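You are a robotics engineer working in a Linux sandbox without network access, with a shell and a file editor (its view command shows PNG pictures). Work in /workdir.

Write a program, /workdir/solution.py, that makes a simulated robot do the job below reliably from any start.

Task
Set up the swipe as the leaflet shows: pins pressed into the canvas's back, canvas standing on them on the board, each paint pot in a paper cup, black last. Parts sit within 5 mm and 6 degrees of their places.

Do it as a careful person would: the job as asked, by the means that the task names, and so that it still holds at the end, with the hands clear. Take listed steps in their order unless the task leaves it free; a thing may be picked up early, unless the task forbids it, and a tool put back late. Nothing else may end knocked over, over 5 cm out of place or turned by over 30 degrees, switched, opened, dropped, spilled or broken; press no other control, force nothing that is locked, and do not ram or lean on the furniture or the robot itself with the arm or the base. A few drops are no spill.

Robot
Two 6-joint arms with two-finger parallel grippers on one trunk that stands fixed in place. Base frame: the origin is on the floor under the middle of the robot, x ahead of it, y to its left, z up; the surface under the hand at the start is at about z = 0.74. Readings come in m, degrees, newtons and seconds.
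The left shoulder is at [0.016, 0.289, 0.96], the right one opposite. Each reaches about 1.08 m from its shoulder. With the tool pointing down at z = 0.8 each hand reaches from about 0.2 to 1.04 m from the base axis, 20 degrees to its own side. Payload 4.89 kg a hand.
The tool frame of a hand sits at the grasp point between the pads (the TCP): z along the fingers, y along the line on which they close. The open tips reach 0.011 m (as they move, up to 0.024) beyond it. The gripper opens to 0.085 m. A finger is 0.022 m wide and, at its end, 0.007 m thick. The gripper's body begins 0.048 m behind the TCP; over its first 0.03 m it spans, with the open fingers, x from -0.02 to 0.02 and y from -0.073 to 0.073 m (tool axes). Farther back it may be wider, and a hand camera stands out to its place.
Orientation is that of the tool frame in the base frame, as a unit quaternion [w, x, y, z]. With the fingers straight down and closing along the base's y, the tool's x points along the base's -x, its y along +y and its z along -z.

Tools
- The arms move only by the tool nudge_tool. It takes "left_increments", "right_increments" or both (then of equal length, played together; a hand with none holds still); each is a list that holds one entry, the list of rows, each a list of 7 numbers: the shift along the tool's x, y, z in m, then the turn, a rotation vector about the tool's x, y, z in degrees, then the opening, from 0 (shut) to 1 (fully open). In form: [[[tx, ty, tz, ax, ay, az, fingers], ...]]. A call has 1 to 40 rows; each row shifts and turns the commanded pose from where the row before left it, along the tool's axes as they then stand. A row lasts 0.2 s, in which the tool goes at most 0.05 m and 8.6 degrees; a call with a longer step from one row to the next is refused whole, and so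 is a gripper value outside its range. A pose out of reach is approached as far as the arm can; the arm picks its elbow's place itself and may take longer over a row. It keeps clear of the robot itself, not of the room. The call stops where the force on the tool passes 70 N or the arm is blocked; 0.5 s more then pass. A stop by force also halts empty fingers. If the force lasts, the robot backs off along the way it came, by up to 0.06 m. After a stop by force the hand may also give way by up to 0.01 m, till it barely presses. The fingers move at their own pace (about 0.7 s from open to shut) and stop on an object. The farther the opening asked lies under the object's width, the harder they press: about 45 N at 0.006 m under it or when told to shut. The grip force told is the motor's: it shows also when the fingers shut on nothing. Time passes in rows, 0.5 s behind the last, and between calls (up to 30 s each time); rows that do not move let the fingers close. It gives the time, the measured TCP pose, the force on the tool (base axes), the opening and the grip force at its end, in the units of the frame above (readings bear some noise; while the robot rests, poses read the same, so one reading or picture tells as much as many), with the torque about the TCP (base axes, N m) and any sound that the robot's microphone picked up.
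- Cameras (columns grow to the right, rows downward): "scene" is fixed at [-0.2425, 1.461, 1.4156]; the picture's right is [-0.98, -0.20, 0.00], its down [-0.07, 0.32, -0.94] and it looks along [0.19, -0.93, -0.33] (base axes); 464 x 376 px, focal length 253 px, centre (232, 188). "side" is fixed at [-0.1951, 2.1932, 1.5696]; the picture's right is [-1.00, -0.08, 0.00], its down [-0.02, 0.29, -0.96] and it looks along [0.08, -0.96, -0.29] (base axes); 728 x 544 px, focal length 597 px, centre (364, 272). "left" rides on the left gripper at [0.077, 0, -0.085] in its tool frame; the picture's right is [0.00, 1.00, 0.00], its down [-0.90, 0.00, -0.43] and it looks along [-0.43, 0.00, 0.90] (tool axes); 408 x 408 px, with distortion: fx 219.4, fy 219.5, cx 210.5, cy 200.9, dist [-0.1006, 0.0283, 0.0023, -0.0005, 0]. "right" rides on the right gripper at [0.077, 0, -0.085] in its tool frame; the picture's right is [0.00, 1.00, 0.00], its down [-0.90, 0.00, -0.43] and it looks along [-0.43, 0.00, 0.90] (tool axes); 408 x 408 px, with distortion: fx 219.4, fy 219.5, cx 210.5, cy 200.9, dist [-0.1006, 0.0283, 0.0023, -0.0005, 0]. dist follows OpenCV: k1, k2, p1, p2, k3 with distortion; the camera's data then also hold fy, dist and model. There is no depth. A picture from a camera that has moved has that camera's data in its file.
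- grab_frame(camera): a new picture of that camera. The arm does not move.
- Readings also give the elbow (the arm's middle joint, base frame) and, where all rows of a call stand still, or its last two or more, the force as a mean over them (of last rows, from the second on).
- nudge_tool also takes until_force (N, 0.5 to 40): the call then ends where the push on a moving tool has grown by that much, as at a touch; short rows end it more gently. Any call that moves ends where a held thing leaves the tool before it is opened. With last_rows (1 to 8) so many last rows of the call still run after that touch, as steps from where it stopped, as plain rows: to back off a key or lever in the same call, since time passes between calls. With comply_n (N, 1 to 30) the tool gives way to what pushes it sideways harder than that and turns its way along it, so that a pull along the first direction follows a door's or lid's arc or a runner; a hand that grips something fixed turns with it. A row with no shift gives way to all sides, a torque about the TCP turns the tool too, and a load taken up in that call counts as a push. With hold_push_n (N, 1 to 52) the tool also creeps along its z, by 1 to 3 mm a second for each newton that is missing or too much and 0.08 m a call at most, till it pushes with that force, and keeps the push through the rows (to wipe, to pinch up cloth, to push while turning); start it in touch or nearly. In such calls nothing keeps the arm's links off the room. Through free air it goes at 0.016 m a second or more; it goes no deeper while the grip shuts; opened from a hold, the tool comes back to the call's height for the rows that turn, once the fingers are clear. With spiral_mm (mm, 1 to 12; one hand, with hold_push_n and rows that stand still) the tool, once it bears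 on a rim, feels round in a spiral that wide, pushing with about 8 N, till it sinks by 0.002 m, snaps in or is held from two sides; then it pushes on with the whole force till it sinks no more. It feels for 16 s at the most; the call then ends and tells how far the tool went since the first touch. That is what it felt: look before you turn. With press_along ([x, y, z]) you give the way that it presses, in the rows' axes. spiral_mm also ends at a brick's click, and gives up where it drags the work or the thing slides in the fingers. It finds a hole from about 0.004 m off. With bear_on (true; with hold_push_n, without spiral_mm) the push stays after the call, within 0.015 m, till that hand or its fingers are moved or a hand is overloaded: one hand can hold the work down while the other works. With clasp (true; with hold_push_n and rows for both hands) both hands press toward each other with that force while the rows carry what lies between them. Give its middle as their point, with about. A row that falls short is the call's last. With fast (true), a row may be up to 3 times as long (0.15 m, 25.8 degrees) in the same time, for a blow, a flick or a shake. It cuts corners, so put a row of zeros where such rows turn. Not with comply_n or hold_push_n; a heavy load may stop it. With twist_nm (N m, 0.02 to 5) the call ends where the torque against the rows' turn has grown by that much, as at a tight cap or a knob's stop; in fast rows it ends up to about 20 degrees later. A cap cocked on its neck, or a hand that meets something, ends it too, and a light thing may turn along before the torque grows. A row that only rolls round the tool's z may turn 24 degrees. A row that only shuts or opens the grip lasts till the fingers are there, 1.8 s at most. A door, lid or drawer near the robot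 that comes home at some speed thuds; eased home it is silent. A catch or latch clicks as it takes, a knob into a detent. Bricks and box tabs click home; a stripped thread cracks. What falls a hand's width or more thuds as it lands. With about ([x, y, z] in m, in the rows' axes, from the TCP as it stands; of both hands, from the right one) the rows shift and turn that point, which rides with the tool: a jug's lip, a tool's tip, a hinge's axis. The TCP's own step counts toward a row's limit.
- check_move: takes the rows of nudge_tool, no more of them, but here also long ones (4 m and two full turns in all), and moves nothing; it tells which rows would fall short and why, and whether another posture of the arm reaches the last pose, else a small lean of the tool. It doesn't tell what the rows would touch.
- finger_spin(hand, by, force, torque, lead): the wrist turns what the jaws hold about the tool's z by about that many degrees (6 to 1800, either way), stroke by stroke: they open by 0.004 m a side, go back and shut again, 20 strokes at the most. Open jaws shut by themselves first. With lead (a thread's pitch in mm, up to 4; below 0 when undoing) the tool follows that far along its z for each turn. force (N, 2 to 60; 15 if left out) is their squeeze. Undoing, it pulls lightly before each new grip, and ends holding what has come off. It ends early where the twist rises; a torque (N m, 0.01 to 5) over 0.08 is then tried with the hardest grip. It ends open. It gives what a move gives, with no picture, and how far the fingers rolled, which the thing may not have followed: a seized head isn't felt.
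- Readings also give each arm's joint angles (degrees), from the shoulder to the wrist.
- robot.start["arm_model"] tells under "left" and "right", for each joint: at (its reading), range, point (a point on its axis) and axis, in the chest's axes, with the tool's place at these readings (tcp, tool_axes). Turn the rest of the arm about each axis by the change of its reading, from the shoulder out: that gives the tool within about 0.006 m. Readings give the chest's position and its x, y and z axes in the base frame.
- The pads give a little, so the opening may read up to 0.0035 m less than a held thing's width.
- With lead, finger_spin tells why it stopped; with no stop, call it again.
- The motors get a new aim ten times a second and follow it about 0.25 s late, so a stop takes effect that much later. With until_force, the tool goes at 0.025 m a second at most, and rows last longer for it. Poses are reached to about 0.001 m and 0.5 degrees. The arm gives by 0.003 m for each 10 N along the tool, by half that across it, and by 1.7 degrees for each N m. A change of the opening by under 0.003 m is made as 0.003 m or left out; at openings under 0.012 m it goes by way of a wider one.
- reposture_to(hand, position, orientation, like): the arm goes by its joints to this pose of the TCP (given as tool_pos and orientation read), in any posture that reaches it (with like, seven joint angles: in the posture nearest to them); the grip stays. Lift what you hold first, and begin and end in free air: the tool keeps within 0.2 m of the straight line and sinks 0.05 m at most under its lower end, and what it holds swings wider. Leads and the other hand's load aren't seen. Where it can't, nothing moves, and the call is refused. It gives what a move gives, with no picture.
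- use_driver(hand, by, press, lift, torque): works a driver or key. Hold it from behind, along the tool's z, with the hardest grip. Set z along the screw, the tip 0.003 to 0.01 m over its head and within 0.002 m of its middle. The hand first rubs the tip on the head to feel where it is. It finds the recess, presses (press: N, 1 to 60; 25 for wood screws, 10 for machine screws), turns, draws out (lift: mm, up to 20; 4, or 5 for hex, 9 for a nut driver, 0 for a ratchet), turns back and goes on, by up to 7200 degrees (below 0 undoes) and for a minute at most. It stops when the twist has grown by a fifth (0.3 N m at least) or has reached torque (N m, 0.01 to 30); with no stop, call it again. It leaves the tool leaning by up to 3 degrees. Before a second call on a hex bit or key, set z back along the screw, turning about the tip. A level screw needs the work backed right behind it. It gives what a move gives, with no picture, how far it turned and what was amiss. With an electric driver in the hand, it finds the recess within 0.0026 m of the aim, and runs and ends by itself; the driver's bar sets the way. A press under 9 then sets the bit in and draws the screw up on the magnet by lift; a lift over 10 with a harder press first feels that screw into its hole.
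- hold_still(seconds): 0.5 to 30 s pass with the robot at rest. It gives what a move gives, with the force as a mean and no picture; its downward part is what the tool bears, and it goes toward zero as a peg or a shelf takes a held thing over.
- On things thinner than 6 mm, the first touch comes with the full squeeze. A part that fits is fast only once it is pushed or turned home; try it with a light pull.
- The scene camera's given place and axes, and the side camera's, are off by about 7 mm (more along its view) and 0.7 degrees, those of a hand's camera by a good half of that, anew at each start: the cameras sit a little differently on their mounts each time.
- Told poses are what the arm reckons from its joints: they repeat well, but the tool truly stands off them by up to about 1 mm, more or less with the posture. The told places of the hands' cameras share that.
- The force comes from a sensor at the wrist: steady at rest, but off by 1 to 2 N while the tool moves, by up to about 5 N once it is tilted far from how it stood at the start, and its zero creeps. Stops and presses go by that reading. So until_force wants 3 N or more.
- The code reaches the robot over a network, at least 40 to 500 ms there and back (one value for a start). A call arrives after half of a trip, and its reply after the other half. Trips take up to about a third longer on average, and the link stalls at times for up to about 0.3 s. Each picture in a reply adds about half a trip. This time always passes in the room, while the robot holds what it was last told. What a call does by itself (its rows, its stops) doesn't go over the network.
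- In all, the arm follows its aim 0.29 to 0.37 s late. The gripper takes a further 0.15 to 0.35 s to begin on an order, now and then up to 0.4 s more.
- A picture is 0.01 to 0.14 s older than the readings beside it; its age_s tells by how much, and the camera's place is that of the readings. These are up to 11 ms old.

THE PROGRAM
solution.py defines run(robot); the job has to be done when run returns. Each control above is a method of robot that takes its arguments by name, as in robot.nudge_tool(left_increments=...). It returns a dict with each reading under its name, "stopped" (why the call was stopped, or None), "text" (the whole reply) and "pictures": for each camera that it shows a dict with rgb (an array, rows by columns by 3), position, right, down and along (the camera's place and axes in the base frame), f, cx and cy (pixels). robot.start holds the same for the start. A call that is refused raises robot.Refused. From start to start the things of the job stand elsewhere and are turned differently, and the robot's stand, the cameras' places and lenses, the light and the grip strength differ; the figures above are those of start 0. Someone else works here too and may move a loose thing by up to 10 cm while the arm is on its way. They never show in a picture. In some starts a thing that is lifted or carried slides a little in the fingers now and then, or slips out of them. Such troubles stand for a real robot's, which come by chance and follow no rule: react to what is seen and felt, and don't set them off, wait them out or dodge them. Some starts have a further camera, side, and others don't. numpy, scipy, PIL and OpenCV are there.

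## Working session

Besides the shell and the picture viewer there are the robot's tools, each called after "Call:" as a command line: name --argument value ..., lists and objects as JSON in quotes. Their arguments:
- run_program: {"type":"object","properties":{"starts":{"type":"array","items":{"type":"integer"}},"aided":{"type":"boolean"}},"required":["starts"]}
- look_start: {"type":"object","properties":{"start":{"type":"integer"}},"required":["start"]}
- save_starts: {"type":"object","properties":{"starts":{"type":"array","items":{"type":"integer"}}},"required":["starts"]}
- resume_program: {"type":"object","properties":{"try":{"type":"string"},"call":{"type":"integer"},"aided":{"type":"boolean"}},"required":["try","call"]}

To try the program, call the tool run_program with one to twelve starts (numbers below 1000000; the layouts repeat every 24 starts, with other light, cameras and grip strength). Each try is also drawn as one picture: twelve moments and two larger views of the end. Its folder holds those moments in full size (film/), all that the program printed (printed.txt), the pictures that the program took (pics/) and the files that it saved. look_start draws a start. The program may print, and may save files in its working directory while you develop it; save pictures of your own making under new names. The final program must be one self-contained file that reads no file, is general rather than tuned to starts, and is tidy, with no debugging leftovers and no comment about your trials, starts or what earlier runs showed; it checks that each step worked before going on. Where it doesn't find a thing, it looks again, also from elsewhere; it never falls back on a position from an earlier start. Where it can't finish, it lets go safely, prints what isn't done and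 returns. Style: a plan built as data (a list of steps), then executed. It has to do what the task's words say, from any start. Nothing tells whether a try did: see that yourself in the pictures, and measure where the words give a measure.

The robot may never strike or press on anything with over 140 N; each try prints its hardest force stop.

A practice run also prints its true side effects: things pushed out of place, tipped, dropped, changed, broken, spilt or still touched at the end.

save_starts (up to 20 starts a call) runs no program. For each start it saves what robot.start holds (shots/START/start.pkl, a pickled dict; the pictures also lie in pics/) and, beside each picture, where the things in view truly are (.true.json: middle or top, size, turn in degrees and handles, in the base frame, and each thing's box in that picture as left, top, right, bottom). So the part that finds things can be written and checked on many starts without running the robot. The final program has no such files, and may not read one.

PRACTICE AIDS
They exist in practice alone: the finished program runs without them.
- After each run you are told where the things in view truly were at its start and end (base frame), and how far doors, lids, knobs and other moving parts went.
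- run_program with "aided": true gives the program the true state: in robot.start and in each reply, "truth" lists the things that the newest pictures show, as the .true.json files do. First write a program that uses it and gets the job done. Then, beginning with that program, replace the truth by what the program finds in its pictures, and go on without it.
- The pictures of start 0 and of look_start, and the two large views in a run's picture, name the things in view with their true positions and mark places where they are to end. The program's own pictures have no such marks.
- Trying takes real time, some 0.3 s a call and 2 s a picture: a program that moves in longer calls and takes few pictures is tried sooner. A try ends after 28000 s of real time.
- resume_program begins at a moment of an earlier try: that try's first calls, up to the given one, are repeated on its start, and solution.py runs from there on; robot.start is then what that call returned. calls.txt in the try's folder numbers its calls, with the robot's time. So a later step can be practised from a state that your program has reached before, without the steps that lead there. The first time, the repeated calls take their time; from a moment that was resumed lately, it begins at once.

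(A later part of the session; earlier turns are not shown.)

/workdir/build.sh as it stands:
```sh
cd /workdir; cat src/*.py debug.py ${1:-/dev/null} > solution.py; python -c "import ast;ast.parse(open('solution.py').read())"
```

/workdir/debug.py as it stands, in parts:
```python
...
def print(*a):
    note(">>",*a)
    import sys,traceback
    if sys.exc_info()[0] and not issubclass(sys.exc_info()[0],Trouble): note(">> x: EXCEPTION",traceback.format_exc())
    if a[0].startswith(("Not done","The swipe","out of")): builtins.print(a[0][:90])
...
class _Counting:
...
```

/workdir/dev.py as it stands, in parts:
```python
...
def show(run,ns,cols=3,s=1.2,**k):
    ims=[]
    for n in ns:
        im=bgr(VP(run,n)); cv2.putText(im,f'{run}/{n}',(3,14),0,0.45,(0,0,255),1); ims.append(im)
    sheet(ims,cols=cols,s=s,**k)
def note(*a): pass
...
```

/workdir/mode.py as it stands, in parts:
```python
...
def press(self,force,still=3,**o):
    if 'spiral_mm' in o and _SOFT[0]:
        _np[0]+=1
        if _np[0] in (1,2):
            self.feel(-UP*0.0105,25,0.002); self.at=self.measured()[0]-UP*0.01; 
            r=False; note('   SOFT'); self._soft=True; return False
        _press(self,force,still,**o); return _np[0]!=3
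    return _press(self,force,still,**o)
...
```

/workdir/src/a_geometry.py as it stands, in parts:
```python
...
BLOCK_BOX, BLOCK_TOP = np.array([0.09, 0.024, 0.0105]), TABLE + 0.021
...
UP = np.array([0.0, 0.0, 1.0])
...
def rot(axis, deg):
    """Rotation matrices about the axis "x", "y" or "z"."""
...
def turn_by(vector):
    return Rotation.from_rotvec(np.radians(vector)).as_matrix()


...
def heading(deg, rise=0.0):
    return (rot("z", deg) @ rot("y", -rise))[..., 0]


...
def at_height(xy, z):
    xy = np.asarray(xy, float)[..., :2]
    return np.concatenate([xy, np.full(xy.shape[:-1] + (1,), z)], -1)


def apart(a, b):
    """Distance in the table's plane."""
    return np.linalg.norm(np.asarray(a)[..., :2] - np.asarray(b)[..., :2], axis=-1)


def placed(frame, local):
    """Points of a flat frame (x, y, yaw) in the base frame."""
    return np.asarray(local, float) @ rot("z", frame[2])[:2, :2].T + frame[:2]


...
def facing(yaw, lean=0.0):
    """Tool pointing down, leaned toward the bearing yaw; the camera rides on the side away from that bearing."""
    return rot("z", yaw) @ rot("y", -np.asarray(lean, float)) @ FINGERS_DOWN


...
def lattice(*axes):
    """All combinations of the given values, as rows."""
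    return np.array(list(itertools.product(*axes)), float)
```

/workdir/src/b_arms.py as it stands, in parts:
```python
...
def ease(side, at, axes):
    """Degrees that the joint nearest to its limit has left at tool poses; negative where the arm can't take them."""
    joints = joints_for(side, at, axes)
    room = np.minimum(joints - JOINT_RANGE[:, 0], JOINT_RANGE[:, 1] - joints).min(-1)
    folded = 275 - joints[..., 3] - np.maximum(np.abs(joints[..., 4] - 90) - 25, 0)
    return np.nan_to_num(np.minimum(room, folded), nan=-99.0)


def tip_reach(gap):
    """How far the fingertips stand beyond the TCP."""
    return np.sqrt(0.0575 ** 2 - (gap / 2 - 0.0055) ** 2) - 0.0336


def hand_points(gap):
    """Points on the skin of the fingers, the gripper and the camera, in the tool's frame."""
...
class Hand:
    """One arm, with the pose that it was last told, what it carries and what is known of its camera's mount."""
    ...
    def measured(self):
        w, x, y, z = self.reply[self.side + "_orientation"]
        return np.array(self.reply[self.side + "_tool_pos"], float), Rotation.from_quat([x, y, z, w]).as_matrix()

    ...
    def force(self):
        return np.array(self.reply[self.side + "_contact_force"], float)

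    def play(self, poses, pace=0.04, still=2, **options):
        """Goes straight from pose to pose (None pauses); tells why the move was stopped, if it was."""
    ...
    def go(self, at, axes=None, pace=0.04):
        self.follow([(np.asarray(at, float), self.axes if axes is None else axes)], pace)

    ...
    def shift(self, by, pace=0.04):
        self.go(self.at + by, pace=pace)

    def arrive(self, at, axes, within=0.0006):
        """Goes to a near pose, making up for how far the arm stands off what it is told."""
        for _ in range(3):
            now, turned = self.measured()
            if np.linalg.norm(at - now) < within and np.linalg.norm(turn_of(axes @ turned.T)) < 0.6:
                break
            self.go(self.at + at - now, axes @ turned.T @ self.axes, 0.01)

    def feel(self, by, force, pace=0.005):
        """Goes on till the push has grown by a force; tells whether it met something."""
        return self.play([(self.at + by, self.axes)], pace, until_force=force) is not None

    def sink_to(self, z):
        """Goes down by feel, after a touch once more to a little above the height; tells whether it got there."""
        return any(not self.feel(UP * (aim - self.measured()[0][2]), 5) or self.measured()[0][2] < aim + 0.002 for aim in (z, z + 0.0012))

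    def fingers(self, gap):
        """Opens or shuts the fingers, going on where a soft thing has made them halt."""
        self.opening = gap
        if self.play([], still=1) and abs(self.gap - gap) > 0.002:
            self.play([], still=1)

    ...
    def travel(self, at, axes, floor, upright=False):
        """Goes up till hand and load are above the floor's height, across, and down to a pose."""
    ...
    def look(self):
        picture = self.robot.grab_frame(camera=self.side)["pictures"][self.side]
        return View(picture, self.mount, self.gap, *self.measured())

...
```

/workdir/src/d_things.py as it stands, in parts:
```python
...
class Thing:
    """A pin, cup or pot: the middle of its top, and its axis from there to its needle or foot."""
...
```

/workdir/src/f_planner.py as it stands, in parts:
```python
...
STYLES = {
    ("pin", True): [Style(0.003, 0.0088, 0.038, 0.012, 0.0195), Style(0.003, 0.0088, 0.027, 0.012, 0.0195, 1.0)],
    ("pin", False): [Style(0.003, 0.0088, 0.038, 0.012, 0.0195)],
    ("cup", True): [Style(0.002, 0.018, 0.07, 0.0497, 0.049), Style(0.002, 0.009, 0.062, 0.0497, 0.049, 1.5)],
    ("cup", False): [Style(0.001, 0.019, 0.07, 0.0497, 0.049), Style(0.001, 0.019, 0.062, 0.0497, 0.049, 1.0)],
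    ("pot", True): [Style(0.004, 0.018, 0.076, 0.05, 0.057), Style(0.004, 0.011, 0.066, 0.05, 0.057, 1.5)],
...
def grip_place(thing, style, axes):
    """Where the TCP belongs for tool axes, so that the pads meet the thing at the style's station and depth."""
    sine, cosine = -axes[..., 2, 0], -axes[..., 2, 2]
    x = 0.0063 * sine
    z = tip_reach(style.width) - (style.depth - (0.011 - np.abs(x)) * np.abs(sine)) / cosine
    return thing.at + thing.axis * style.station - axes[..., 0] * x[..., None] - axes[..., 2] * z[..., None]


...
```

View /workdir/pics/a.png

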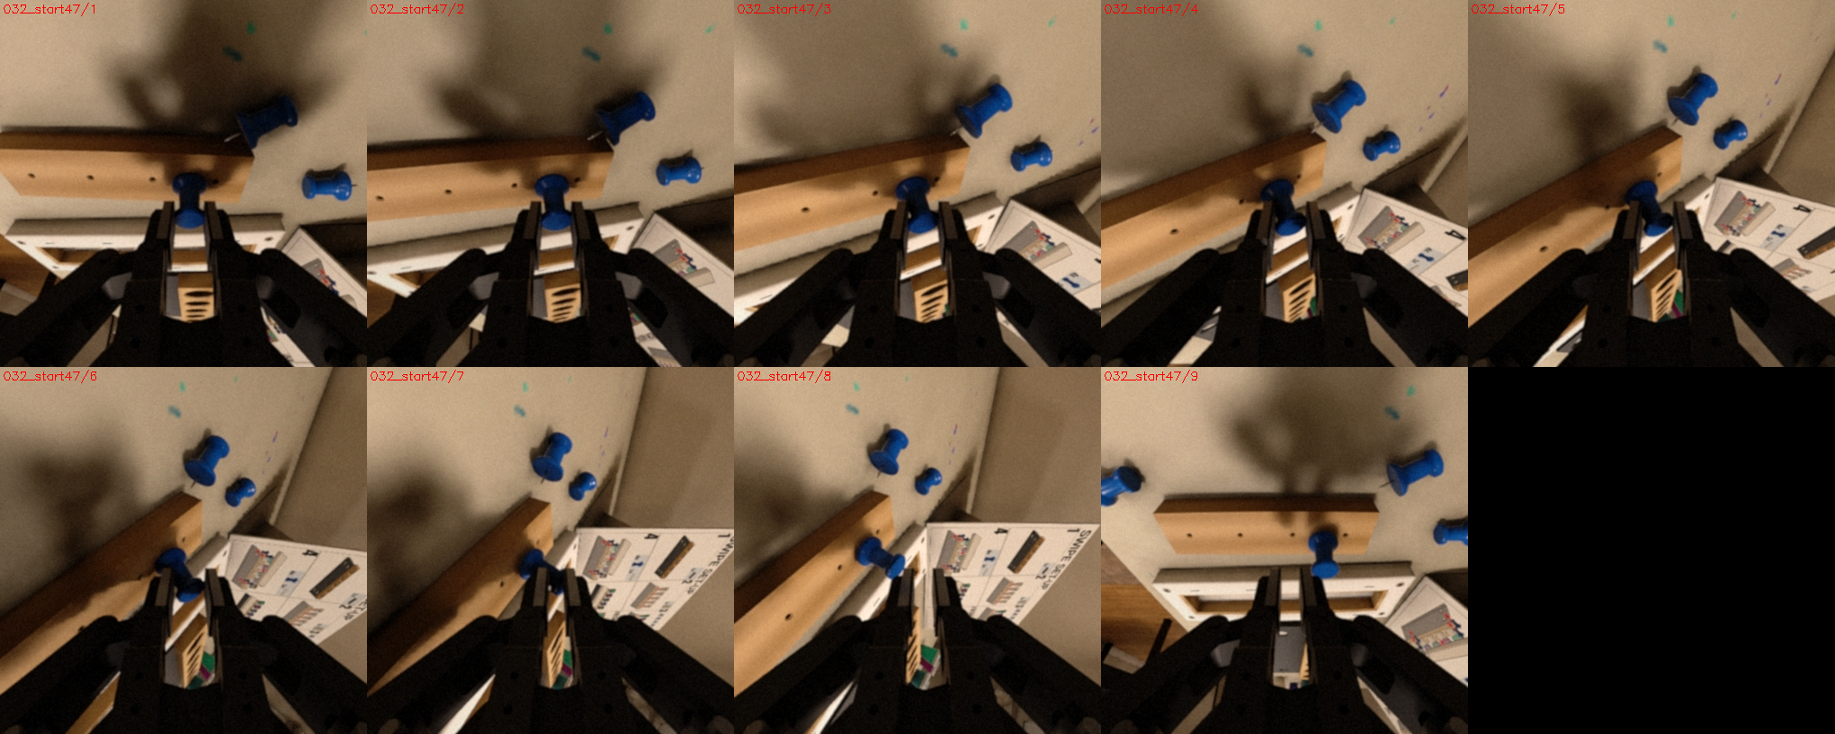

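```bash
cd /workdir && cat > tmp1.py <<'E'
from dev import *
from scipy.spatial.distance import cdist
pin=Thing('pin',np.array([0.8461,0.3468,0.7917]),-UP); st=STYLES['pin',False][0]
fr=np.array([0.7978,0.3496,0.0988])
for x in (-0.03,-0.015,0):
    p=at_height(placed(fr,[x,0]),BLOCK_TOP)
    P=lattice(np.arange(0,360,10),np.arange(0,66,5)); ax=facing(*P.T)
    at=p-ax@np.array([0.011,0,tip_reach(0)])
    e=np.minimum(ease('right',at,ax),ease('right',at+UP*0.03,ax))
    for k in np.flatnonzero(e>3)[::5]:
        R=at[k]+hand_points(0)@ax[k].T
        res=[]
        for yaw in range(-180,180,20):
            a=facing(yaw,35); g=grip_place(pin,st,a)
            if ease('left',g,a)>5: res.append((yaw,int(1000*cdist(g+hand_points(0.038)@a.T,R).min())))
        print(x,P[k],round(e[k]),int(1000*(R[:,2].min()-BLOCK_TOP)),res)
E
python tmp1.py
```

```text
-0.03 [20. 45.] 6 0 [(-140, 38), (-120, 34), (-100, 35), (-80, 34), (-60, 22), (-40, 2), (-20, 2), (0, 5), (20, 6), (40, 7), (60, 3), (80, 20), (100, 31), (120, 34)]
-0.03 [30. 40.] 9 0 [(-140, 37), (-120, 34), (-100, 34), (-80, 26), (-60, 18), (-40, 9), (-20, 4), (0, 4), (20, 5), (40, 4), (60, 6), (80, 10), (100, 11), (120, 34)]
-0.03 [30. 65.] 18 -40 [(-140, 41), (-120, 37), (-100, 39), (-80, 37), (-60, 32), (-40, 28), (-20, 11), (0, 6), (20, 3), (40, 4), (60, 22), (80, 33), (100, 39), (120, 37)]
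-0.03 [40. 60.] 22 -29 [(-140, 39), (-120, 36), (-100, 38), (-80, 35), (-60, 31), (-40, 24), (-20, 12), (0, 5), (20, 3), (40, 4), (60, 5), (80, 23), (100, 28), (120, 37)]
-0.03 [50. 50.] 25 -8 [(-140, 38), (-120, 36), (-100, 37), (-80, 34), (-60, 25), (-40, 15), (-20, 8), (0, 3), (20, 8), (40, 7), (60, 5), (80, 8), (100, 9), (120, 24)]
-0.03 [60. 45.] 20 0 [(-140, 39), (-120, 35), (-100, 34), (-80, 25), (-60, 18), (-40, 9), (-20, 6), (0, 4), (20, 3), (40, 2), (60, 1), (80, 4), (100, 3), (120, 20)]
-0.03 [70. 40.] 8 0 [(-140, 37), (-120, 30), (-100, 25), (-80, 15), (-60, 10), (-40, 6), (-20, 2), (0, 5), (20, 2), (40, 4), (60, 4), (80, 6), (100, 9), (120, 2)]
-0.03 [70. 65.] 18 -40 [(-140, 41), (-120, 39), (-100, 38), (-80, 36), (-60, 28), (-40, 19), (-20, 8), (0, 9), (20, 4), (40, 3), (60, 5), (80, 6), (100, 15), (120, 19)]
-0.03 [80. 65.] 12 -40 [(-140, 42), (-120, 37), (-100, 33), (-80, 31), (-60, 25), (-40, 18), (-20, 5), (0, 8), (20, 8), (40, 4), (60, 6), (80, 6), (100, 11), (120, 13)]
-0.015 [20. 55.] 5 -19 [(-140, 27), (-120, 23), (-100, 22), (-80, 21), (-60, 22), (-40, 7), (-20, 3), (0, 6), (20, 5), (40, 1), (60, 11), (80, 17), (100, 22), (120, 23)]
-0.015 [30. 60.] 17 -29 [(-140, 27), (-120, 23), (-100, 23), (-80, 22), (-60, 21), (-40, 19), (-20, 7), (0, 8), (20, 5), (40, 5), (60, 7), (80, 16), (100, 23), (120, 23)]
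-0.015 [40. 55.] 21 -19 [(-140, 25), (-120, 23), (-100, 22), (-80, 22), (-60, 20), (-40, 11), (-20, 6), (0, 4), (20, 9), (40, 4), (60, 4), (80, 6), (100, 14), (120, 23)]
-0.015 [50. 50.] 20 -8 [(-140, 25), (-120, 23), (-100, 22), (-80, 22), (-60, 16), (-40, 4), (-20, 1), (0, 6), (20, 3), (40, 5), (60, 6), (80, 3), (100, 9), (120, 12)]
-0.015 [60. 45.] 13 0 [(-140, 26), (-120, 20), (-100, 20), (-80, 17), (-60, 6), (-40, 3), (-20, 7), (0, 6), (20, 4), (40, 2), (60, 3), (80, 2), (100, 2), (120, 10)]
-0.015 [70. 45.] 7 0 [(-140, 24), (-120, 19), (-100, 17), (-80, 12), (-60, 6), (-40, 4), (-20, 7), (0, 2), (20, 3), (40, 2), (60, 6), (80, 5), (100, 2), (120, 9)]
-0.015 [80. 55.] 5 -19 [(-140, 27), (-120, 21), (-100, 17), (-80, 14), (-60, 10), (-40, 2), (-20, 8), (0, 7), (20, 4), (40, 2), (60, 4), (80, 4), (100, 3), (120, 6)]
0 [30. 50.] 5 -8 [(-140, 17), (-120, 12), (-100, 8), (-80, 7), (-60, 5), (-40, 6), (-20, 6), (0, 6), (20, 6), (40, 4), (60, 6), (80, 5), (100, 8), (120, 12)]
0 [40. 50.] 12 -8 [(-140, 16), (-120, 11), (-100, 7), (-80, 9), (-60, 7), (-40, 8), (-20, 5), (0, 2), (20, 3), (40, 4), (60, 5), (80, 2), (100, 8), (120, 9)]
0 [50. 50.] 13 -8 [(-140, 15), (-120, 11), (-100, 7), (-80, 10), (-60, 7), (-40, 7), (-20, 2), (0, 4), (20, 3), (40, 3), (60, 2), (80, 3), (100, 5), (120, 7)]
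0 [60. 50.] 11 -8 [(-140, 15), (-120, 9), (-100, 9), (-80, 10), (-60, 5), (-40, 5), (-20, 1), (0, 4), (20, 5), (40, 5), (60, 1), (80, 6), (100, 7), (120, 6)]
0 [70. 60.] 8 -29 [(-140, 16), (-120, 12), (-100, 9), (-80, 10), (-60, 9), (-40, 7), (-20, 4), (0, 9), (20, 3), (40, 6), (60, 4), (80, 4), (100, 6), (120, 4)]
```

```bash
cd /workdir && cat > tmp1.py <<'E'
from dev import *
fr=np.array([0.7978,0.3496,0.0988])
for x in (-0.045,-0.03,-0.015):
    p=at_height(placed(fr,[x,0]),BLOCK_TOP)
    P=lattice(np.arange(0,360,10),np.arange(-55,56,5)); ax=facing(*P.T)
    at=p-np.einsum('nij,nj->ni',ax,np.stack([0.011*np.sign(P[:,1]),0*P[:,0],tip_reach(0)+0*P[:,0]],1))
    e=np.minimum(ease('right',at,ax),ease('right',at+UP*0.03,ax))
    print(x,[(P[k].astype(int).tolist(),int(e[k])) for k in np.flatnonzero((e>3)&(P[:,1]<41))])
E
python tmp1.py
cat > exp.py <<'E'

def run(robot):
    robot=_Counting(robot)
    h=Hand(robot,'left'); r=Hand(robot,'right')
    def tr(v): note([ (t['name'][-5:],t['centre'],t['yaw'],t['tilt']) for t in v.truth if ('pin' in t['name']) and apart(t['centre'],[0.83,0.35])<0.06])
    pin=Thing('pin',np.array([0.8461,0.3468,0.7917]),-UP); st=STYLES['pin',False][0]
    axes=facing(-110,35); at=grip_place(pin,st,axes); note(ease('left',at,axes))
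    h.opening=st.opening; h.travel(at+UP*0.04,axes,0.83); h.arrive(at+UP*0.04,axes); tr(h.look())
    ax=facing(45,38); p=np.array([0.7978-0.03,0.3496,BLOCK_TOP])-ax@[0.011,0,tip_reach(0)]; note(ease('right',p,ax))
    r.opening=0; r.travel(p+UP*0.02-ax[:,2]*0.05,ax,0.83); r.go(p+UP*0.015); r.arrive(p+UP*0.015,ax,0.001); r.feel(-UP*0.02,4); r.press(40,8,bear_on=True); tr(h.look())
    h.sink_to(at[2]); h.fingers(st.closing); tr(h.look())
    for k in range(8):
        h.shift(UP*0.003,0.001); note(h.reply['right_contact_force'],h.reply['right_tool_pos'])
        if k%2: tr(h.look())
    tr(r.look())
    r.shift(UP*0.02); tr(h.look())
E
sh build.sh exp.py
```

```text
-0.045 [([20, 40], 7), ([30, 35], 6), ([30, 40], 15), ([40, 35], 11), ([40, 40], 19), ([50, 35], 13), ([50, 40], 20), ([60, 35], 11), ([60, 40], 19), ([70, 35], 6), ([70, 40], 16), ([80, 40], 8), ([190, -55], 5), ([190, -50], 3), ([200, -55], 6), ([200, -50], 7), ([200, -45], 9), ([200, -40], 7), ([240, -55], 5), ([240, -50], 6), ([240, -45], 8), ([240, -40], 9), ([240, -35], 9), ([250, -55], 14), ([250, -50], 15), ([250, -45], 17), ([250, -40], 16), ([250, -35], 6), ([260, -55], 20), ([260, -50], 18), ([260, -45], 15), ([260, -40], 8), ([270, -55], 10), ([270, -50], 7)]
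-0.03 [([30, 40], 8), ([40, 40], 13), ([50, 35], 4), ([50, 40], 15), ([60, 40], 13), ([70, 40], 8), ([200, -55], 5), ([200, -50], 7), ([200, -45], 6), ([240, -55], 5), ([240, -50], 7), ([240, -45], 8), ([240, -40], 9), ([250, -55], 14), ([250, -50], 16), ([250, -45], 15), ([250, -40], 8), ([260, -55], 14), ([260, -50], 11), ([260, -45], 6)]
-0.015 [([40, 40], 5), ([50, 40], 7), ([60, 40], 4), ([200, -55], 5), ([240, -55], 6), ([240, -50], 7), ([240, -45], 8), ([240, -40], 4), ([250, -55], 14), ([250, -50], 12), ([250, -45], 7), ([260, -55], 4)]
```

Call:
resume_program --try "027_start47" --call 26 --aided true

```text
start 47: the program ran to its end; ended at 133 s after 27 calls; force stops 0; side effects: pour block is still touched; pour pin is still touched; picture: runs/033_start47/film.png
truly, at the start (base frame, m): narrow canvas middle [0.794, 0.219, 0.751], turned 3.0 degrees; small paper cup middle [0.649, -0.271, 0.768], turned -96.0 degrees; green paint pot middle [0.952, -0.289, 0.778], turned -80.0 degrees; small paper cup middle [0.673, -0.365, 0.768], turned 17.0 degrees; magenta paint pot middle [0.957, -0.455, 0.778], turned -92.0 degrees; small paper cup middle [0.709, -0.475, 0.768], turned 8.0 degrees; teal paint pot middle [0.865, -0.267, 0.778], turned 4.0 degrees; small paper cup middle [0.73, -0.28, 0.768], turned -89.0 degrees; violet paint pot middle [0.819, -0.498, 0.778], turned -6.0 degrees; small paper cup middle [0.766, -0.375, 0.768], turned 15.0 degrees; black paint pot middle [0.864, -0.402, 0.778], turned -6.0 degrees; blue push pin middle [0.846, 0.347, 0.77], turned -107.0 degrees; blue push pin middle [0.662, 0.381, 0.752], turned 89.0 degrees; blue push pin middle [0.968, 0.334, 0.752], turned 116.0 degrees; pin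 block middle [0.797, 0.35, 0.75], turned -90.0 degrees; pouring board middle [0.796, -0.04, 0.757], turned -90.0 degrees
truly, at the end (base frame, m): narrow canvas middle [0.794, 0.219, 0.751], turned 3.0 degrees; small paper cup middle [0.649, -0.271, 0.768], turned -96.0 degrees; green paint pot middle [0.952, -0.289, 0.778], turned -80.0 degrees; small paper cup middle [0.673, -0.365, 0.768], turned 17.0 degrees; magenta paint pot middle [0.957, -0.455, 0.778], turned -92.0 degrees; small paper cup middle [0.709, -0.475, 0.768], turned 8.0 degrees; teal paint pot middle [0.865, -0.267, 0.778], turned 4.0 degrees; small paper cup middle [0.73, -0.28, 0.768], turned -89.0 degrees; violet paint pot middle [0.819, -0.498, 0.778], turned -6.0 degrees; small paper cup middle [0.766, -0.375, 0.768], turned 15.0 degrees; black paint pot middle [0.864, -0.402, 0.778], turned -6.0 degrees; blue push pin middle [0.847, 0.347, 0.79], turned -109.0 degrees; blue push pin middle [0.662, 0.381, 0.752], turned 89.0 degrees; blue push pin middle [0.968, 0.334, 0.752], turned 116.0 degrees; blue push pin middle [0.888, 0.391, 0.752], turned 113.0 degrees; pin block middle [0.8, 0.351, 0.761], turned -91.0 degrees
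```

```bash
cd /workdir && cat runs/033_start47/log.txt | cut -c1-200; cat > tmp1.py <<'E'
from dev import *
show('033_start47',range(1,10),cols=5,s=0.9)
E
python tmp1.py
```

```text
36.45777096249126
  . #1 84.4 l [0.8484 0.3536 0.8463] e[-0.3 -0.2  0.6] F[0.5 1.7 0. ] g0.0381 0.1 
  . #2 86.0 l [0.8487 0.3537 0.8454] e[-0.2 -0.3  0.4] F[-0.5  1.7  0.6] g0.0381 0.1 
  look v001 left
[('h pin', [0.846, 0.347, 0.77], -107.0, 3), ('block', [0.797, 0.35, 0.75], -90.0, 0)]
11.255911357796354
  . #4 95.3 r [0.7402 0.3238 0.845 ] e[-1.7  0.1 -0.8] F[ 0.3 -0.6  0.4] g0.0 24.7 
  . #5 97.2 r [0.7609 0.3453 0.8   ] e[-2.7 -0.1 -1.4] F[ 0.1 -0.9  0.1] g0.0 23.6 
  . #6 98.9 r [0.7636 0.3463 0.8016] e[-2.8  0.7 -1.2] F[-0.1 -0.8 -0.2] g0.0 24.8 
  . #7 101.0 r [0.7637 0.3462 0.7867] e[-2.7  0.6  3.9] F[ 0.6 -0.5  0.9] g0.0 23.9 stopped in row 7 (right hand): the force on the to
  . #8 103.6 r [0.7633 0.3459 0.7863] e[-0.4 -0.3 -0.4] F[ -9.4 -11.5  39.9] g0.0 20.1 
  look v002 left
[('h pin', [0.846, 0.347, 0.77], -107.0, 0), ('block', [0.797, 0.35, 0.75], -90.0, 0)]
  . #10 108.1 l [0.8485 0.3532 0.8056] e[-0.4 -0.8  0.3] F[0.5 2.2 1. ] g0.0381 0.1 
  . #11 109.9 l [0.8487 0.353  0.8058] e[-0.2 -1.   0.5] F[0.3 2.4 0.9] g0.0204 23.4 
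  look v003 left
[('h pin', [0.846, 0.347, 0.77], -109.0, 0), ('block', [0.797, 0.35, 0.75], -90.0, 0)]
  . #13 112.8 l [0.8487 0.3529 0.8059] e[-0.2 -1.1 -2.4] F[ 0.3  4.8 -5.2] g0.0204 23.7 
[-10.2, -11.7, 40.0] [0.7633, 0.346, 0.7863]
  . #14 115.0 l [0.8489 0.3536 0.8058] e[-0.  -0.4 -5.5] F[  1.8   5.1 -13.9] g0.0204 23.7 
[-9.1, -10.4, 40.4] [0.7638, 0.3464, 0.7863]
  look v004 left
[('h pin', [0.847, 0.347, 0.771], -109.0, 0), ('block', [0.798, 0.351, 0.75], -90.0, 0)]
  . #16 117.6 l [0.8487 0.3539 0.8076] e[-0.2 -0.1 -6.7] F[  2.6   5.1 -18.4] g0.0204 23.5 
[-8.7, -10.3, 40.7] [0.7639, 0.3467, 0.7867]
  . #17 119.8 l [0.8484 0.3542 0.8099] e[-0.5  0.2 -7.4] F[  2.4   5.1 -20.3] g0.0204 23.8 
[-10.1, -10.0, 41.7] [0.7636, 0.3467, 0.7874]
  look v005 left
[('h pin', [0.846, 0.348, 0.774], -109.0, 0), ('block', [0.798, 0.351, 0.752], -90.0, 1)]
  . #19 122.4 l [0.8485 0.354  0.8131] e[-0.4 -0.  -7.2] F[  2.7   6.3 -20. ] g0.0204 23.6 
[-8.4, -8.1, 41.5] [0.764, 0.3471, 0.7888]
  . #20 124.6 l [0.8483 0.3541 0.816 ] e[-0.6  0.1 -7.3] F[  1.6   5.4 -20.8] g0.0204 23.4 
[-9.1, -8.2, 41.5] [0.7635, 0.3471, 0.7897]
  look v006 left
[('h pin', [0.846, 0.348, 0.78], -109.0, 1), ('block', [0.798, 0.352, 0.756], -90.0, 3)]
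  . #22 127.3 l [0.848  0.354  0.8187] e[-0.9 -0.  -7.6] F[  1.8   6.2 -22.3] g0.0204 23.0 
[-11.2, -10.1, 41.2] [0.7636, 0.3473, 0.7905]
  . #23 129.8 l [0.8482 0.354  0.8213] e[-0.7 -0.  -8. ] F[  0.5   6.5 -22.1] g0.0204 22.9 
[-8.7, -8.0, 41.6] [0.7634, 0.3475, 0.7916]
  look v007 left
[('h pin', [0.846, 0.348, 0.786], -109.0, 1), ('block', [0.799, 0.352, 0.758], -90.0, 5)]
  look v008 right
[('h pin', [0.846, 0.348, 0.786], -109.0, 1), ('block', [0.799, 0.352, 0.758], -90.0, 5)]
  . #26 132.4 r [0.765  0.3471 0.7935] e[  1.7   1.2 -12.8] F[ 0.5 -1.7 14.3] g0.0 23.9 
  look v009 left
[('h pin', [0.847, 0.347, 0.79], -109.0, 1), ('block', [0.8, 0.351, 0.761], -91.0, 7)]
```

View /workdir/pics/a.png

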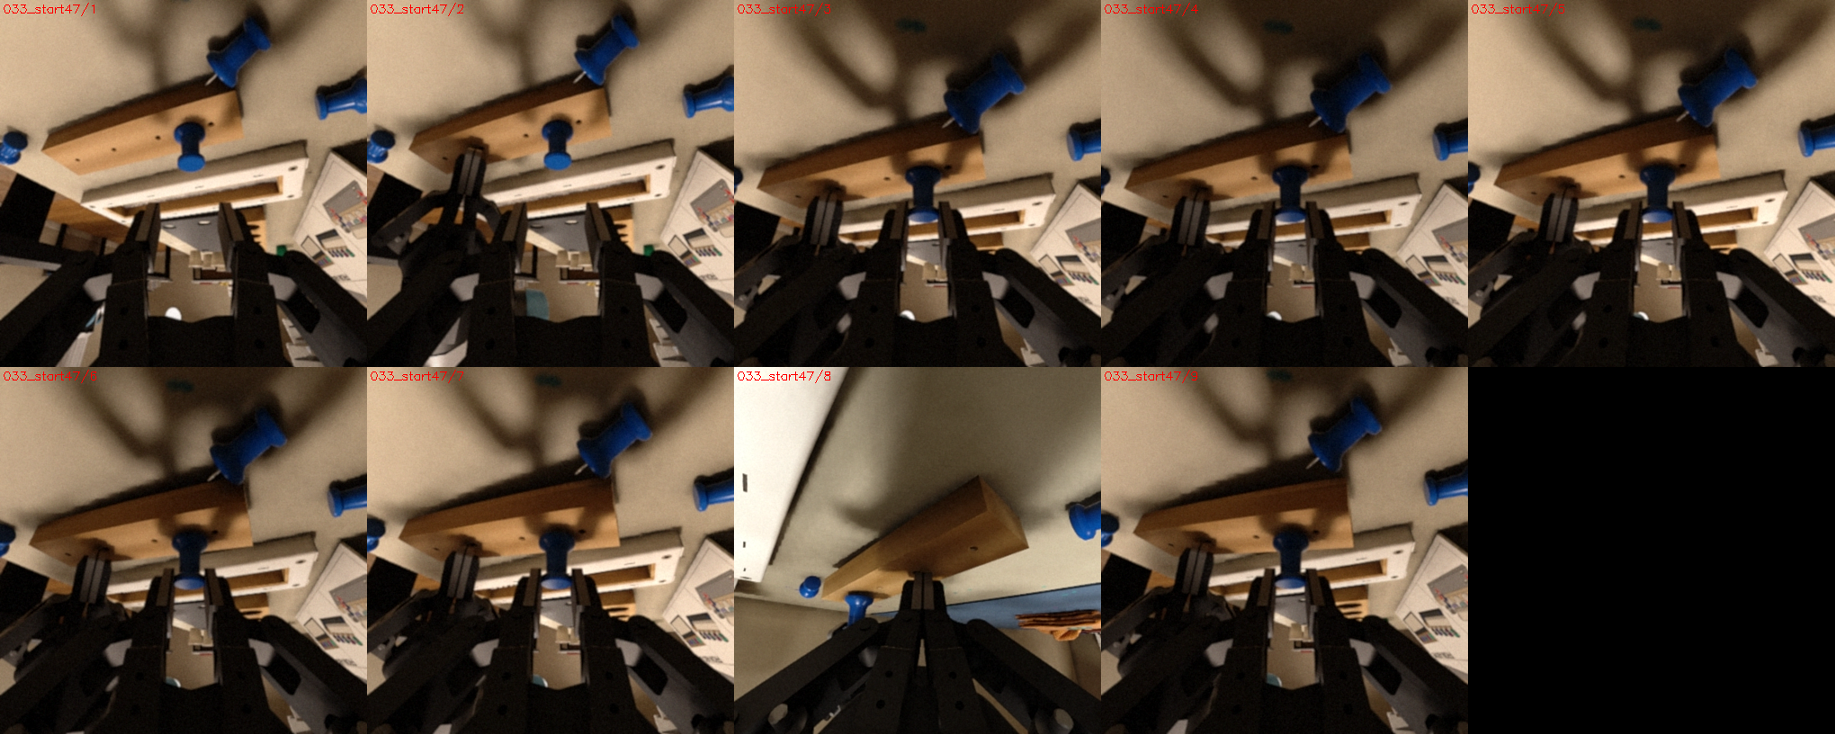

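```bash
cd /workdir && cat > exp.py <<'E'

def run(robot):
    robot=_Counting(robot)
    h=Hand(robot,'left'); r=Hand(robot,'right'); h.opening=0.012; r.opening=0
    def tr(v): note([ (t['name'][-5:],t['centre'],t['yaw'],t['tilt']) for t in v.truth if ('pin' in t['name']) and apart(t['centre'],[0.83,0.35])<0.06])
    head=np.array([0.8461,0.3468,0.7917]); z0=h.at[2]
    for k in range(6):
        at,axes=h.at,h.axes
        poses=[(head+rot('z',a)@(at-head),rot('z',a)@axes) for a in (20,-20,20,-20,20,-20,0)]
        h.play(poses,hold_push_n=16,press_along=[*map(float,UP@h.axes)]); h.at,h.axes=h.measured()
        note(h.reply['right_contact_force'],h.reply['right_tool_pos'],h.reply['left_wrist_torque']); tr(h.look())
        if h.at[2]>z0+0.025: break
    r.shift(UP*0.04); tr(h.look())
E
sh build.sh exp.py; sed -n 36,41p runs/033_start47/calls.txt
```

```text
36 108.1 s nudge_tool
37 109.9 s nudge_tool
38 110.3 s grab_frame
39 112.8 s nudge_tool
40 115.0 s nudge_tool
41 115.3 s grab_frame
```

Call:
resume_program --try "033_start47" --call 38 --aided true

```text
start 47: the program ran to its end; ended at 121 s after 6 calls; force stops 1, the hardest at 70 N; side effects: none; picture: runs/034_start47/film.png
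truly, at the start (base frame, m): narrow canvas middle [0.794, 0.219, 0.751], turned 3.0 degrees; small paper cup middle [0.649, -0.271, 0.768], turned -96.0 degrees; green paint pot middle [0.952, -0.289, 0.778], turned -80.0 degrees; small paper cup middle [0.673, -0.365, 0.768], turned 17.0 degrees; magenta paint pot middle [0.957, -0.455, 0.778], turned -92.0 degrees; small paper cup middle [0.709, -0.475, 0.768], turned 8.0 degrees; teal paint pot middle [0.865, -0.267, 0.778], turned 4.0 degrees; small paper cup middle [0.73, -0.28, 0.768], turned -89.0 degrees; violet paint pot middle [0.819, -0.498, 0.778], turned -6.0 degrees; small paper cup middle [0.766, -0.375, 0.768], turned 15.0 degrees; black paint pot middle [0.864, -0.402, 0.778], turned -6.0 degrees; blue push pin middle [0.846, 0.347, 0.77], turned -107.0 degrees; blue push pin middle [0.662, 0.381, 0.752], turned 89.0 degrees; blue push pin middle [0.968, 0.334, 0.752], turned 116.0 degrees; pin block middle [0.797, 0.35, 0.75], turned -90.0 degrees; pouring board middle [0.796, -0.04, 0.757], turned -90.0 degrees
truly, at the end (base frame, m): narrow canvas middle [0.794, 0.219, 0.751], turned 3.0 degrees; small paper cup middle [0.649, -0.271, 0.768], turned -96.0 degrees; green paint pot middle [0.952, -0.289, 0.778], turned -80.0 degrees; small paper cup middle [0.673, -0.365, 0.768], turned 17.0 degrees; magenta paint pot middle [0.957, -0.455, 0.778], turned -92.0 degrees; small paper cup middle [0.709, -0.475, 0.768], turned 8.0 degrees; teal paint pot middle [0.865, -0.267, 0.778], turned 4.0 degrees; small paper cup middle [0.73, -0.28, 0.768], turned -89.0 degrees; violet paint pot middle [0.819, -0.498, 0.778], turned -6.0 degrees; small paper cup middle [0.766, -0.375, 0.768], turned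 15.0 degrees; black paint pot middle [0.864, -0.402, 0.778], turned -6.0 degrees; blue push pin middle [0.857, 0.359, 0.774], turned -131.0 degrees; blue push pin middle [0.662, 0.381, 0.752], turned 89.0 degrees; blue push pin middle [0.968, 0.334, 0.752], turned 116.0 degrees; blue push pin middle [0.88, 0.455, 0.752], turned -81.0 degrees; pin block middle [0.81, 0.377, 0.75], turned -106.0 degrees
```

```bash
cd /workdir && cat runs/034_start47/log.txt | cut -c1-200
```

```text
  . #1 111.8 l [0.8489 0.3526 0.8084] e[ 0.1 -0.3  2.9] F[ 0.1 -1.   5.2] g0.0204 24.0 stopped in row 3 (right hand): the force on the to stops so far: 1, the hardest at 70 N
[1.6, -1.2, 2.6] [0.7648, 0.3473, 0.7864] [-0.26, 0.13, 0.01]
  look v001 left
[('h pin', [0.848, 0.347, 0.77], -114.0, 3), ('block', [0.8, 0.352, 0.75], -91.0, 0)]
  . #3 118.0 l [0.8498 0.3534 0.8563] e[ 0.9  0.8 47.9] F[-0.5  2.4 -0.5] g0.0109 0.0 stopped in row 24 (left hand): the held thing left stops so far: 1, the hardest at 70 N
[0.3, -0.6, -0.9] [0.7646, 0.3475, 0.784] [-0.3, 0.01, 0.04]
  look v002 left
[('h pin', [0.857, 0.359, 0.774], -130.0, 8), ('block', [0.81, 0.377, 0.75], -106.0, 0)]
  . #5 120.2 r [0.7644 0.3467 0.8257] e[ 1.2  0.6 -0.6] F[ 0.7 -1.1 -0.7] g0.0 24.5  stops so far: 1, the hardest at 70 N
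  look v003 left
[('h pin', [0.857, 0.36, 0.774], -132.0, 7), ('block', [0.81, 0.377, 0.75], -106.0, 0)]
```

```bash
cd /workdir && cat > exp.py <<'E'

def run(robot):
    robot=_Counting(robot)
    h=Hand(robot,'left'); r=Hand(robot,'right'); h.opening=0.012; r.opening=0
    def tr(v): note([ (t['name'][-5:],t['centre'],t['yaw'],t['tilt']) for t in v.truth if ('pin' in t['name']) and apart(t['centre'],[0.83,0.35])<0.06])
    head=np.array([0.8461,0.3468,0.7917]); z0=h.at[2]; f0=h.force[2]
    for k in range(8):
        at,axes=h.at+UP*(0.00035*(17+h.force[2]-f0)),h.axes
        poses=[(head+rot('z',a)@(at-head),rot('z',a)@axes) for a in (0,-23,0,-23,0,-23,0,-23,0,-23,0)]
        if h.play(poses): break
        note(h.reply['right_contact_force'],h.reply['right_tool_pos'],h.reply['left_wrist_torque']); tr(h.look())
        if h.at[2]>z0+0.03: break
    r.shift(UP*0.04); tr(h.look())
E
sh build.sh exp.py
```

```text
(no output)
```

Call:
resume_program --try "033_start47" --call 38 --aided true

```text
start 47: the program crashed; ended at 120 s after 2 calls; force stops 0; side effects: none; picture: runs/035_start47/film.png
truly, at the start (base frame, m): narrow canvas middle [0.794, 0.219, 0.751], turned 3.0 degrees; small paper cup middle [0.649, -0.271, 0.768], turned -96.0 degrees; green paint pot middle [0.952, -0.289, 0.778], turned -80.0 degrees; small paper cup middle [0.673, -0.365, 0.768], turned 17.0 degrees; magenta paint pot middle [0.957, -0.455, 0.778], turned -92.0 degrees; small paper cup middle [0.709, -0.475, 0.768], turned 8.0 degrees; teal paint pot middle [0.865, -0.267, 0.778], turned 4.0 degrees; small paper cup middle [0.73, -0.28, 0.768], turned -89.0 degrees; violet paint pot middle [0.819, -0.498, 0.778], turned -6.0 degrees; small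 paper cup middle [0.766, -0.375, 0.768], turned 15.0 degrees; black paint pot middle [0.864, -0.402, 0.778], turned -6.0 degrees; blue push pin middle [0.846, 0.347, 0.77], turned -107.0 degrees; blue push pin middle [0.662, 0.381, 0.752], turned 89.0 degrees; blue push pin middle [0.968, 0.334, 0.752], turned 116.0 degrees; pin block middle [0.797, 0.35, 0.75], turned -90.0 degrees; pouring board middle [0.796, -0.04, 0.757], turned -90.0 degrees
truly, at the end (base frame, m): narrow canvas middle [0.794, 0.219, 0.751], turned 3.0 degrees; small paper cup middle [0.649, -0.271, 0.768], turned -96.0 degrees; green paint pot middle [0.952, -0.289, 0.778], turned -80.0 degrees; small paper cup middle [0.673, -0.365, 0.768], turned 17.0 degrees; magenta paint pot middle [0.957, -0.455, 0.778], turned -92.0 degrees; small paper cup middle [0.709, -0.475, 0.768], turned 8.0 degrees; teal paint pot middle [0.865, -0.267, 0.778], turned 4.0 degrees; small paper cup middle [0.73, -0.28, 0.768], turned -89.0 degrees; violet paint pot middle [0.819, -0.498, 0.778], turned -6.0 degrees; small paper cup middle [0.766, -0.375, 0.768], turned 15.0 degrees; black paint pot middle [0.864, -0.402, 0.778], turned -6.0 degrees; blue push pin middle [0.852, 0.357, 0.77], turned -111.0 degrees; blue push pin middle [0.662, 0.381, 0.752], turned 89.0 degrees; blue push pin middle [0.968, 0.334, 0.752], turned 116.0 degrees; blue push pin middle [0.882, 0.406, 0.752], turned 113.0 degrees; pin block middle [0.803, 0.355, 0.75], turned -83.0 degrees
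Traceback (most recent call last):
  File "solution.py", line 2079, in run
    r.shift(UP*0.04); tr(h.look())
    ~~~~~~~^^^^^^^^^
  File "solution.py", line 272, in shift
    self.go(self.at + by, pace=pace)
    ~~~~~~~^^^^^^^^^^^^^^^^^^^^^^^^^
  File "solution.py", line 264, in go
    self.follow([(np.asarray(at, float), self.axes if axes is None else axes)], pace)
    ~~~~~~~~~~~^^^^^^^^^^^^^^^^^^^^^^^^^^^^^^^^^^^^^^^^^^^^^^^^^^^^^^^^^^^^^^^^^^^^^^
  File "solution.py", line 269, in follow
    raise (Slip if "left the tool" in stopped else Trouble)(f"the {self.side} arm didn't get through: {stopped}")
<run_path>.Trouble: the right arm didn't get through: fell short
```

```bash
cd /workdir && cat runs/035_start47/log.txt | cut -c1-200
```

```text
  . #1 118.2 l [0.848  0.3497 0.8114] e[-0.5 -3.4 -0.3] F[-0.6  2.   0.8] g0.0122 0.0 stopped in row 33 (left hand): the held thing left
  . #2 120.0 r [0.7647 0.3466 0.7967] e[  1.5   0.7 -29.6] F[ 0.1 -0.7 -0.5] g0.0 24.1 
```

```bash
cd /workdir && cat > exp.py <<'E'

def run(robot):
    robot=_Counting(robot)
    h=Hand(robot,'left'); r=Hand(robot,'right')
    def tr(v): note([ (t['name'][-5:],t['centre'],t['yaw'],t['tilt']) for t in v.truth if ('pin' in t['name']) and apart(t['centre'],[0.83,0.35])<0.06])
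    pin=Thing('pin',np.array([0.8461,0.3468,0.7917]),-UP); st=STYLES['pin',False][0]
    axes=facing(-90,20); at=grip_place(pin,st,axes); note(ease('left',at,axes))
    h.opening=st.opening; h.travel(at+UP*0.04,axes,0.83); h.arrive(at+UP*0.04,axes); tr(h.look())
    ax=facing(45,32); p=np.array([0.7978-0.06,0.3496,BLOCK_TOP])-ax@[0.011,0,tip_reach(0)]; note(ease('right',p,ax))
    r.opening=0; r.travel(p+UP*0.02-ax[:,2]*0.05,ax,0.83); r.go(p+UP*0.015); r.arrive(p+UP*0.015,ax,0.001); r.feel(-UP*0.02,4); r.press(35,8,bear_on=True); tr(h.look())
    h.sink_to(at[2]); h.fingers(st.closing); tr(h.look())
    foot=np.array([0.8461,0.3468,BLOCK_TOP]); way=heading(0); axis=np.cross(UP,way)
    piv=foot+way*0.0126; at0,ax0=h.at,h.axes
    for a in range(10,61,10):
        T=turn_by(axis*a); p=piv+T@(at0-piv); note(ease('left',p,T@ax0))
        h.play([(p,T@ax0)],0.002); note(h.reply['left_wrist_torque'],h.reply['right_contact_force'],h.reply['right_tool_pos']); tr(h.look())
    h.shift(UP*0.03,0.005); tr(h.look())
    h.go(h.at,ax0); tr(h.look())
E
sh build.sh exp.py
```

```text
(no output)
```

Call:
resume_program --try "027_start47" --call 26 --aided true

```text
start 47: the program crashed; ended at 132 s after 25 calls; force stops 0; side effects: pour block is still touched; pour pin is still touched; pour pin does not stay where it was left; pour block does not stay where it was left; picture: runs/036_start47/film.png
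truly, at the start (base frame, m): narrow canvas middle [0.794, 0.219, 0.751], turned 3.0 degrees; small paper cup middle [0.649, -0.271, 0.768], turned -96.0 degrees; green paint pot middle [0.952, -0.289, 0.778], turned -80.0 degrees; small paper cup middle [0.673, -0.365, 0.768], turned 17.0 degrees; magenta paint pot middle [0.957, -0.455, 0.778], turned -92.0 degrees; small paper cup middle [0.709, -0.475, 0.768], turned 8.0 degrees; teal paint pot middle [0.865, -0.267, 0.778], turned 4.0 degrees; small paper cup middle [0.73, -0.28, 0.768], turned -89.0 degrees; violet paint pot middle [0.819, -0.498, 0.778], turned -6.0 degrees; small paper cup middle [0.766, -0.375, 0.768], turned 15.0 degrees; black paint pot middle [0.864, -0.402, 0.778], turned -6.0 degrees; blue push pin middle [0.846, 0.347, 0.77], turned -107.0 degrees; blue push pin middle [0.662, 0.381, 0.752], turned 89.0 degrees; blue push pin middle [0.968, 0.334, 0.752], turned 116.0 degrees; pin block middle [0.797, 0.35, 0.75], turned -90.0 degrees; pouring board middle [0.796, -0.04, 0.757], turned -90.0 degrees
truly, at the end (base frame, m): narrow canvas middle [0.794, 0.219, 0.751], turned 3.0 degrees; small paper cup middle [0.649, -0.271, 0.768], turned -96.0 degrees; green paint pot middle [0.952, -0.289, 0.778], turned -80.0 degrees; small paper cup middle [0.673, -0.365, 0.768], turned 17.0 degrees; magenta paint pot middle [0.957, -0.455, 0.778], turned -92.0 degrees; small paper cup middle [0.709, -0.475, 0.768], turned 8.0 degrees; teal paint pot middle [0.865, -0.267, 0.778], turned 4.0 degrees; small paper cup middle [0.73, -0.28, 0.768], turned -89.0 degrees; violet paint pot middle [0.819, -0.498, 0.778], turned -6.0 degrees; small paper cup middle [0.766, -0.375, 0.768], turned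 15.0 degrees; black paint pot middle [0.864, -0.402, 0.778], turned -6.0 degrees; blue push pin middle [0.837, 0.346, 0.779], turned -108.0 degrees; blue push pin middle [0.662, 0.381, 0.752], turned 89.0 degrees; blue push pin middle [0.968, 0.334, 0.752], turned 116.0 degrees; blue push pin middle [0.889, 0.391, 0.752], turned 114.0 degrees; pin block middle [0.794, 0.351, 0.755], turned -91.0 degrees
Traceback (most recent call last):
  File "solution.py", line 2083, in run
    h.shift(UP*0.03,0.005); tr(h.look())
    ~~~~~~~^^^^^^^^^^^^^^^
  File "solution.py", line 272, in shift
    self.go(self.at + by, pace=pace)
    ~~~~~~~^^^^^^^^^^^^^^^^^^^^^^^^^
  File "solution.py", line 264, in go
    self.follow([(np.asarray(at, float), self.axes if axes is None else axes)], pace)
    ~~~~~~~~~~~^^^^^^^^^^^^^^^^^^^^^^^^^^^^^^^^^^^^^^^^^^^^^^^^^^^^^^^^^^^^^^^^^^^^^^
  File "solution.py", line 269, in follow
    raise (Slip if "left the tool" in stopped else Trouble)(f"the {self.side} arm didn't get through: {stopped}")
<run_path>.Slip: the left arm didn't get through: stopped in row 6 (left hand): the held thing left the tool; the commanded pose is now the measured one
```

```bash
cd /workdir && cat runs/036_start47/log.txt | cut -c1-200; cat > tmp1.py <<'E'
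from dev import *
show('036_start47',range(2,12),cols=5,s=0.9)
E
python tmp1.py
```

```text
45.369062162122816
  . #1 83.6 l [0.8464 0.3512 0.8469] e[0.3 0.4 0.9] F[-0.4  0.5  1.4] g0.0381 0.1 
  . #2 85.2 l [0.8457 0.3507 0.8459] e[-0.1  0.3  0.9] F[0.2 1.8 0.6] g0.0381 0.1 
  look v001 left
[('h pin', [0.846, 0.347, 0.77], -107.0, 3), ('block', [0.797, 0.35, 0.75], -90.0, 0)]
13.653059309785238
  . #4 94.1 r [0.7146 0.329  0.8483] e[-2.2  0.4 -1. ] F[ 0.3 -0.8  0.4] g0.0 24.8 
  . #5 95.9 r [0.7324 0.3479 0.8004] e[-3.1  0.6 -1.5] F[ 0.4 -0.8  0.2] g0.0 23.7 
  . #6 97.5 r [0.7361 0.3472 0.8019] e[-2.6  0.4 -1.4] F[ 0.5 -0.6  0.1] g0.0 24.1 
  . #7 99.6 r [0.7364 0.3472 0.7872] e[-2.3  0.4  3.9] F[ 0.2 -0.6  0.9] g0.0 24.2 stopped in row 6 (right hand): the force on the to
  . #8 102.2 r [0.7361 0.347  0.7869] e[-0.3 -0.2 -0.3] F[-7.1 -8.9 34.6] g0.0 20.3 
  look v002 left
[('h pin', [0.846, 0.347, 0.77], -117.0, 0), ('block', [0.797, 0.35, 0.75], -90.0, 0)]
  . #10 106.7 l [0.8455 0.3501 0.8058] e[-0.3 -0.3  0.7] F[0.1 1.3 1.3] g0.0381 0.1 
  . #11 109.1 l [0.8459 0.35   0.8059] e[ 0.1 -0.4  0.8] F[-0.5  1.3  1.5] g0.0204 23.4 
  look v003 left
[('h pin', [0.846, 0.347, 0.77], -117.0, 0), ('block', [0.797, 0.35, 0.75], -90.0, 0)]
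42.66400288205525
  . #13 112.0 l [0.8518 0.3504 0.8058] e[-1.9  0.  -0.9] F[-2.5  2.4 -0.6] g0.0207 24.0 
[-0.33, 0.06, 0.02] [-5.8, -7.6, 34.7] [0.7365, 0.3473, 0.7869]
  look v004 left
[('h pin', [0.848, 0.347, 0.771], -117.0, 4), ('block', [0.798, 0.35, 0.75], -90.0, 0)]
22.314890837176314
  . #15 114.9 l [0.8593 0.3508 0.8061] e[-2.4  0.4 -0.8] F[-9.8  2.3 -0.9] g0.0207 24.0 
[-0.16, 0.28, -0.06] [1.1, -2.6, 33.5] [0.7388, 0.348, 0.7869]
  look v005 left
[('h pin', [0.851, 0.347, 0.771], -117.0, 7), ('block', [0.8, 0.351, 0.75], -90.0, 0)]
-99.0
  . #17 117.8 l [0.8664 0.3515 0.8063] e[-3.2  1.1  0.6] F[ 2.3  2.8 -0.8] g0.0207 24.7 
[-0.2, -0.1, 0.06] [12.4, -0.6, 33.4] [0.7425, 0.3475, 0.7867]
  look v006 left
[('h pin', [0.855, 0.348, 0.772], -116.0, 9), ('block', [0.804, 0.351, 0.75], -90.0, 0)]
-99.0
  . #19 120.7 l [0.8628 0.3509 0.8062] e[-14.4   0.5   3.1] F[ 6.1  1.9 -0.4] g0.0207 24.8 
[-0.18, -0.22, 0.08] [6.0, -2.5, 34.1] [0.7404, 0.3475, 0.787]
  look v007 left
[('h pin', [0.853, 0.347, 0.772], -116.0, 7), ('block', [0.802, 0.351, 0.75], -90.0, 0)]
-99.0
  . #21 123.6 l [0.8588 0.3512 0.8064] e[-25.4   0.8   7.2] F[9.8 1.5 2.2] g0.0204 24.0 
[-0.1, -0.39, 0.05] [2.3, -4.4, 34.5] [0.7396, 0.3476, 0.7867]
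  look v008 left
[('h pin', [0.85, 0.347, 0.772], -114.0, 1), ('block', [0.801, 0.351, 0.75], -90.0, 0)]
-99.0
  . #23 129.0 l [0.8482 0.3514 0.8077] e[-42.3   1.   13.5] F[29.5  4.2  8.4] g0.0184 16.0 
[-0.24, -0.5, 0.1] [-13.7, -7.1, 36.5] [0.7337, 0.3487, 0.7867]
  look v009 left
[('h pin', [0.84, 0.347, 0.772], -109.0, 12), ('block', [0.795, 0.351, 0.75], -91.0, 0)]
  . #25 132.0 l [0.8443 0.3515 0.818 ] e[ -3.9   0.1 -19.7] F[ 6.4  2.1 -9.7] g0.0139 4.8 stopped in row 6 (left hand): the held thing left Traceback (most recent call last):
  File "/workdir/tmp1.py", line 2, in <module>
    show('036_start47',range(2,12),cols=5,s=0.9)
    ~~~~^^^^^^^^^^^^^^^^^^^^^^^^^^^^^^^^^^^^^^^^
  File "/workdir/dev.py", line 14, in show
    im=bgr(VP(run,n)); cv2.putText(im,f'{run}/{n}',(3,14),0,0.45,(0,0,255),1); ims.append(im)
           ~~^^^^^^^
  File "/workdir/dev.py", line 8, in VP
    f=glob.glob(f'{rundir(run)}/**/v{n:03d}.pkl',recursive=True)[0]
      ~~~~~~~~~~~~~~~~~~~~~~~~~~~~~~~~~~~~~~~~~~~~~~~~~~~~~~~~~~^^^
IndexError: list index out of range
```

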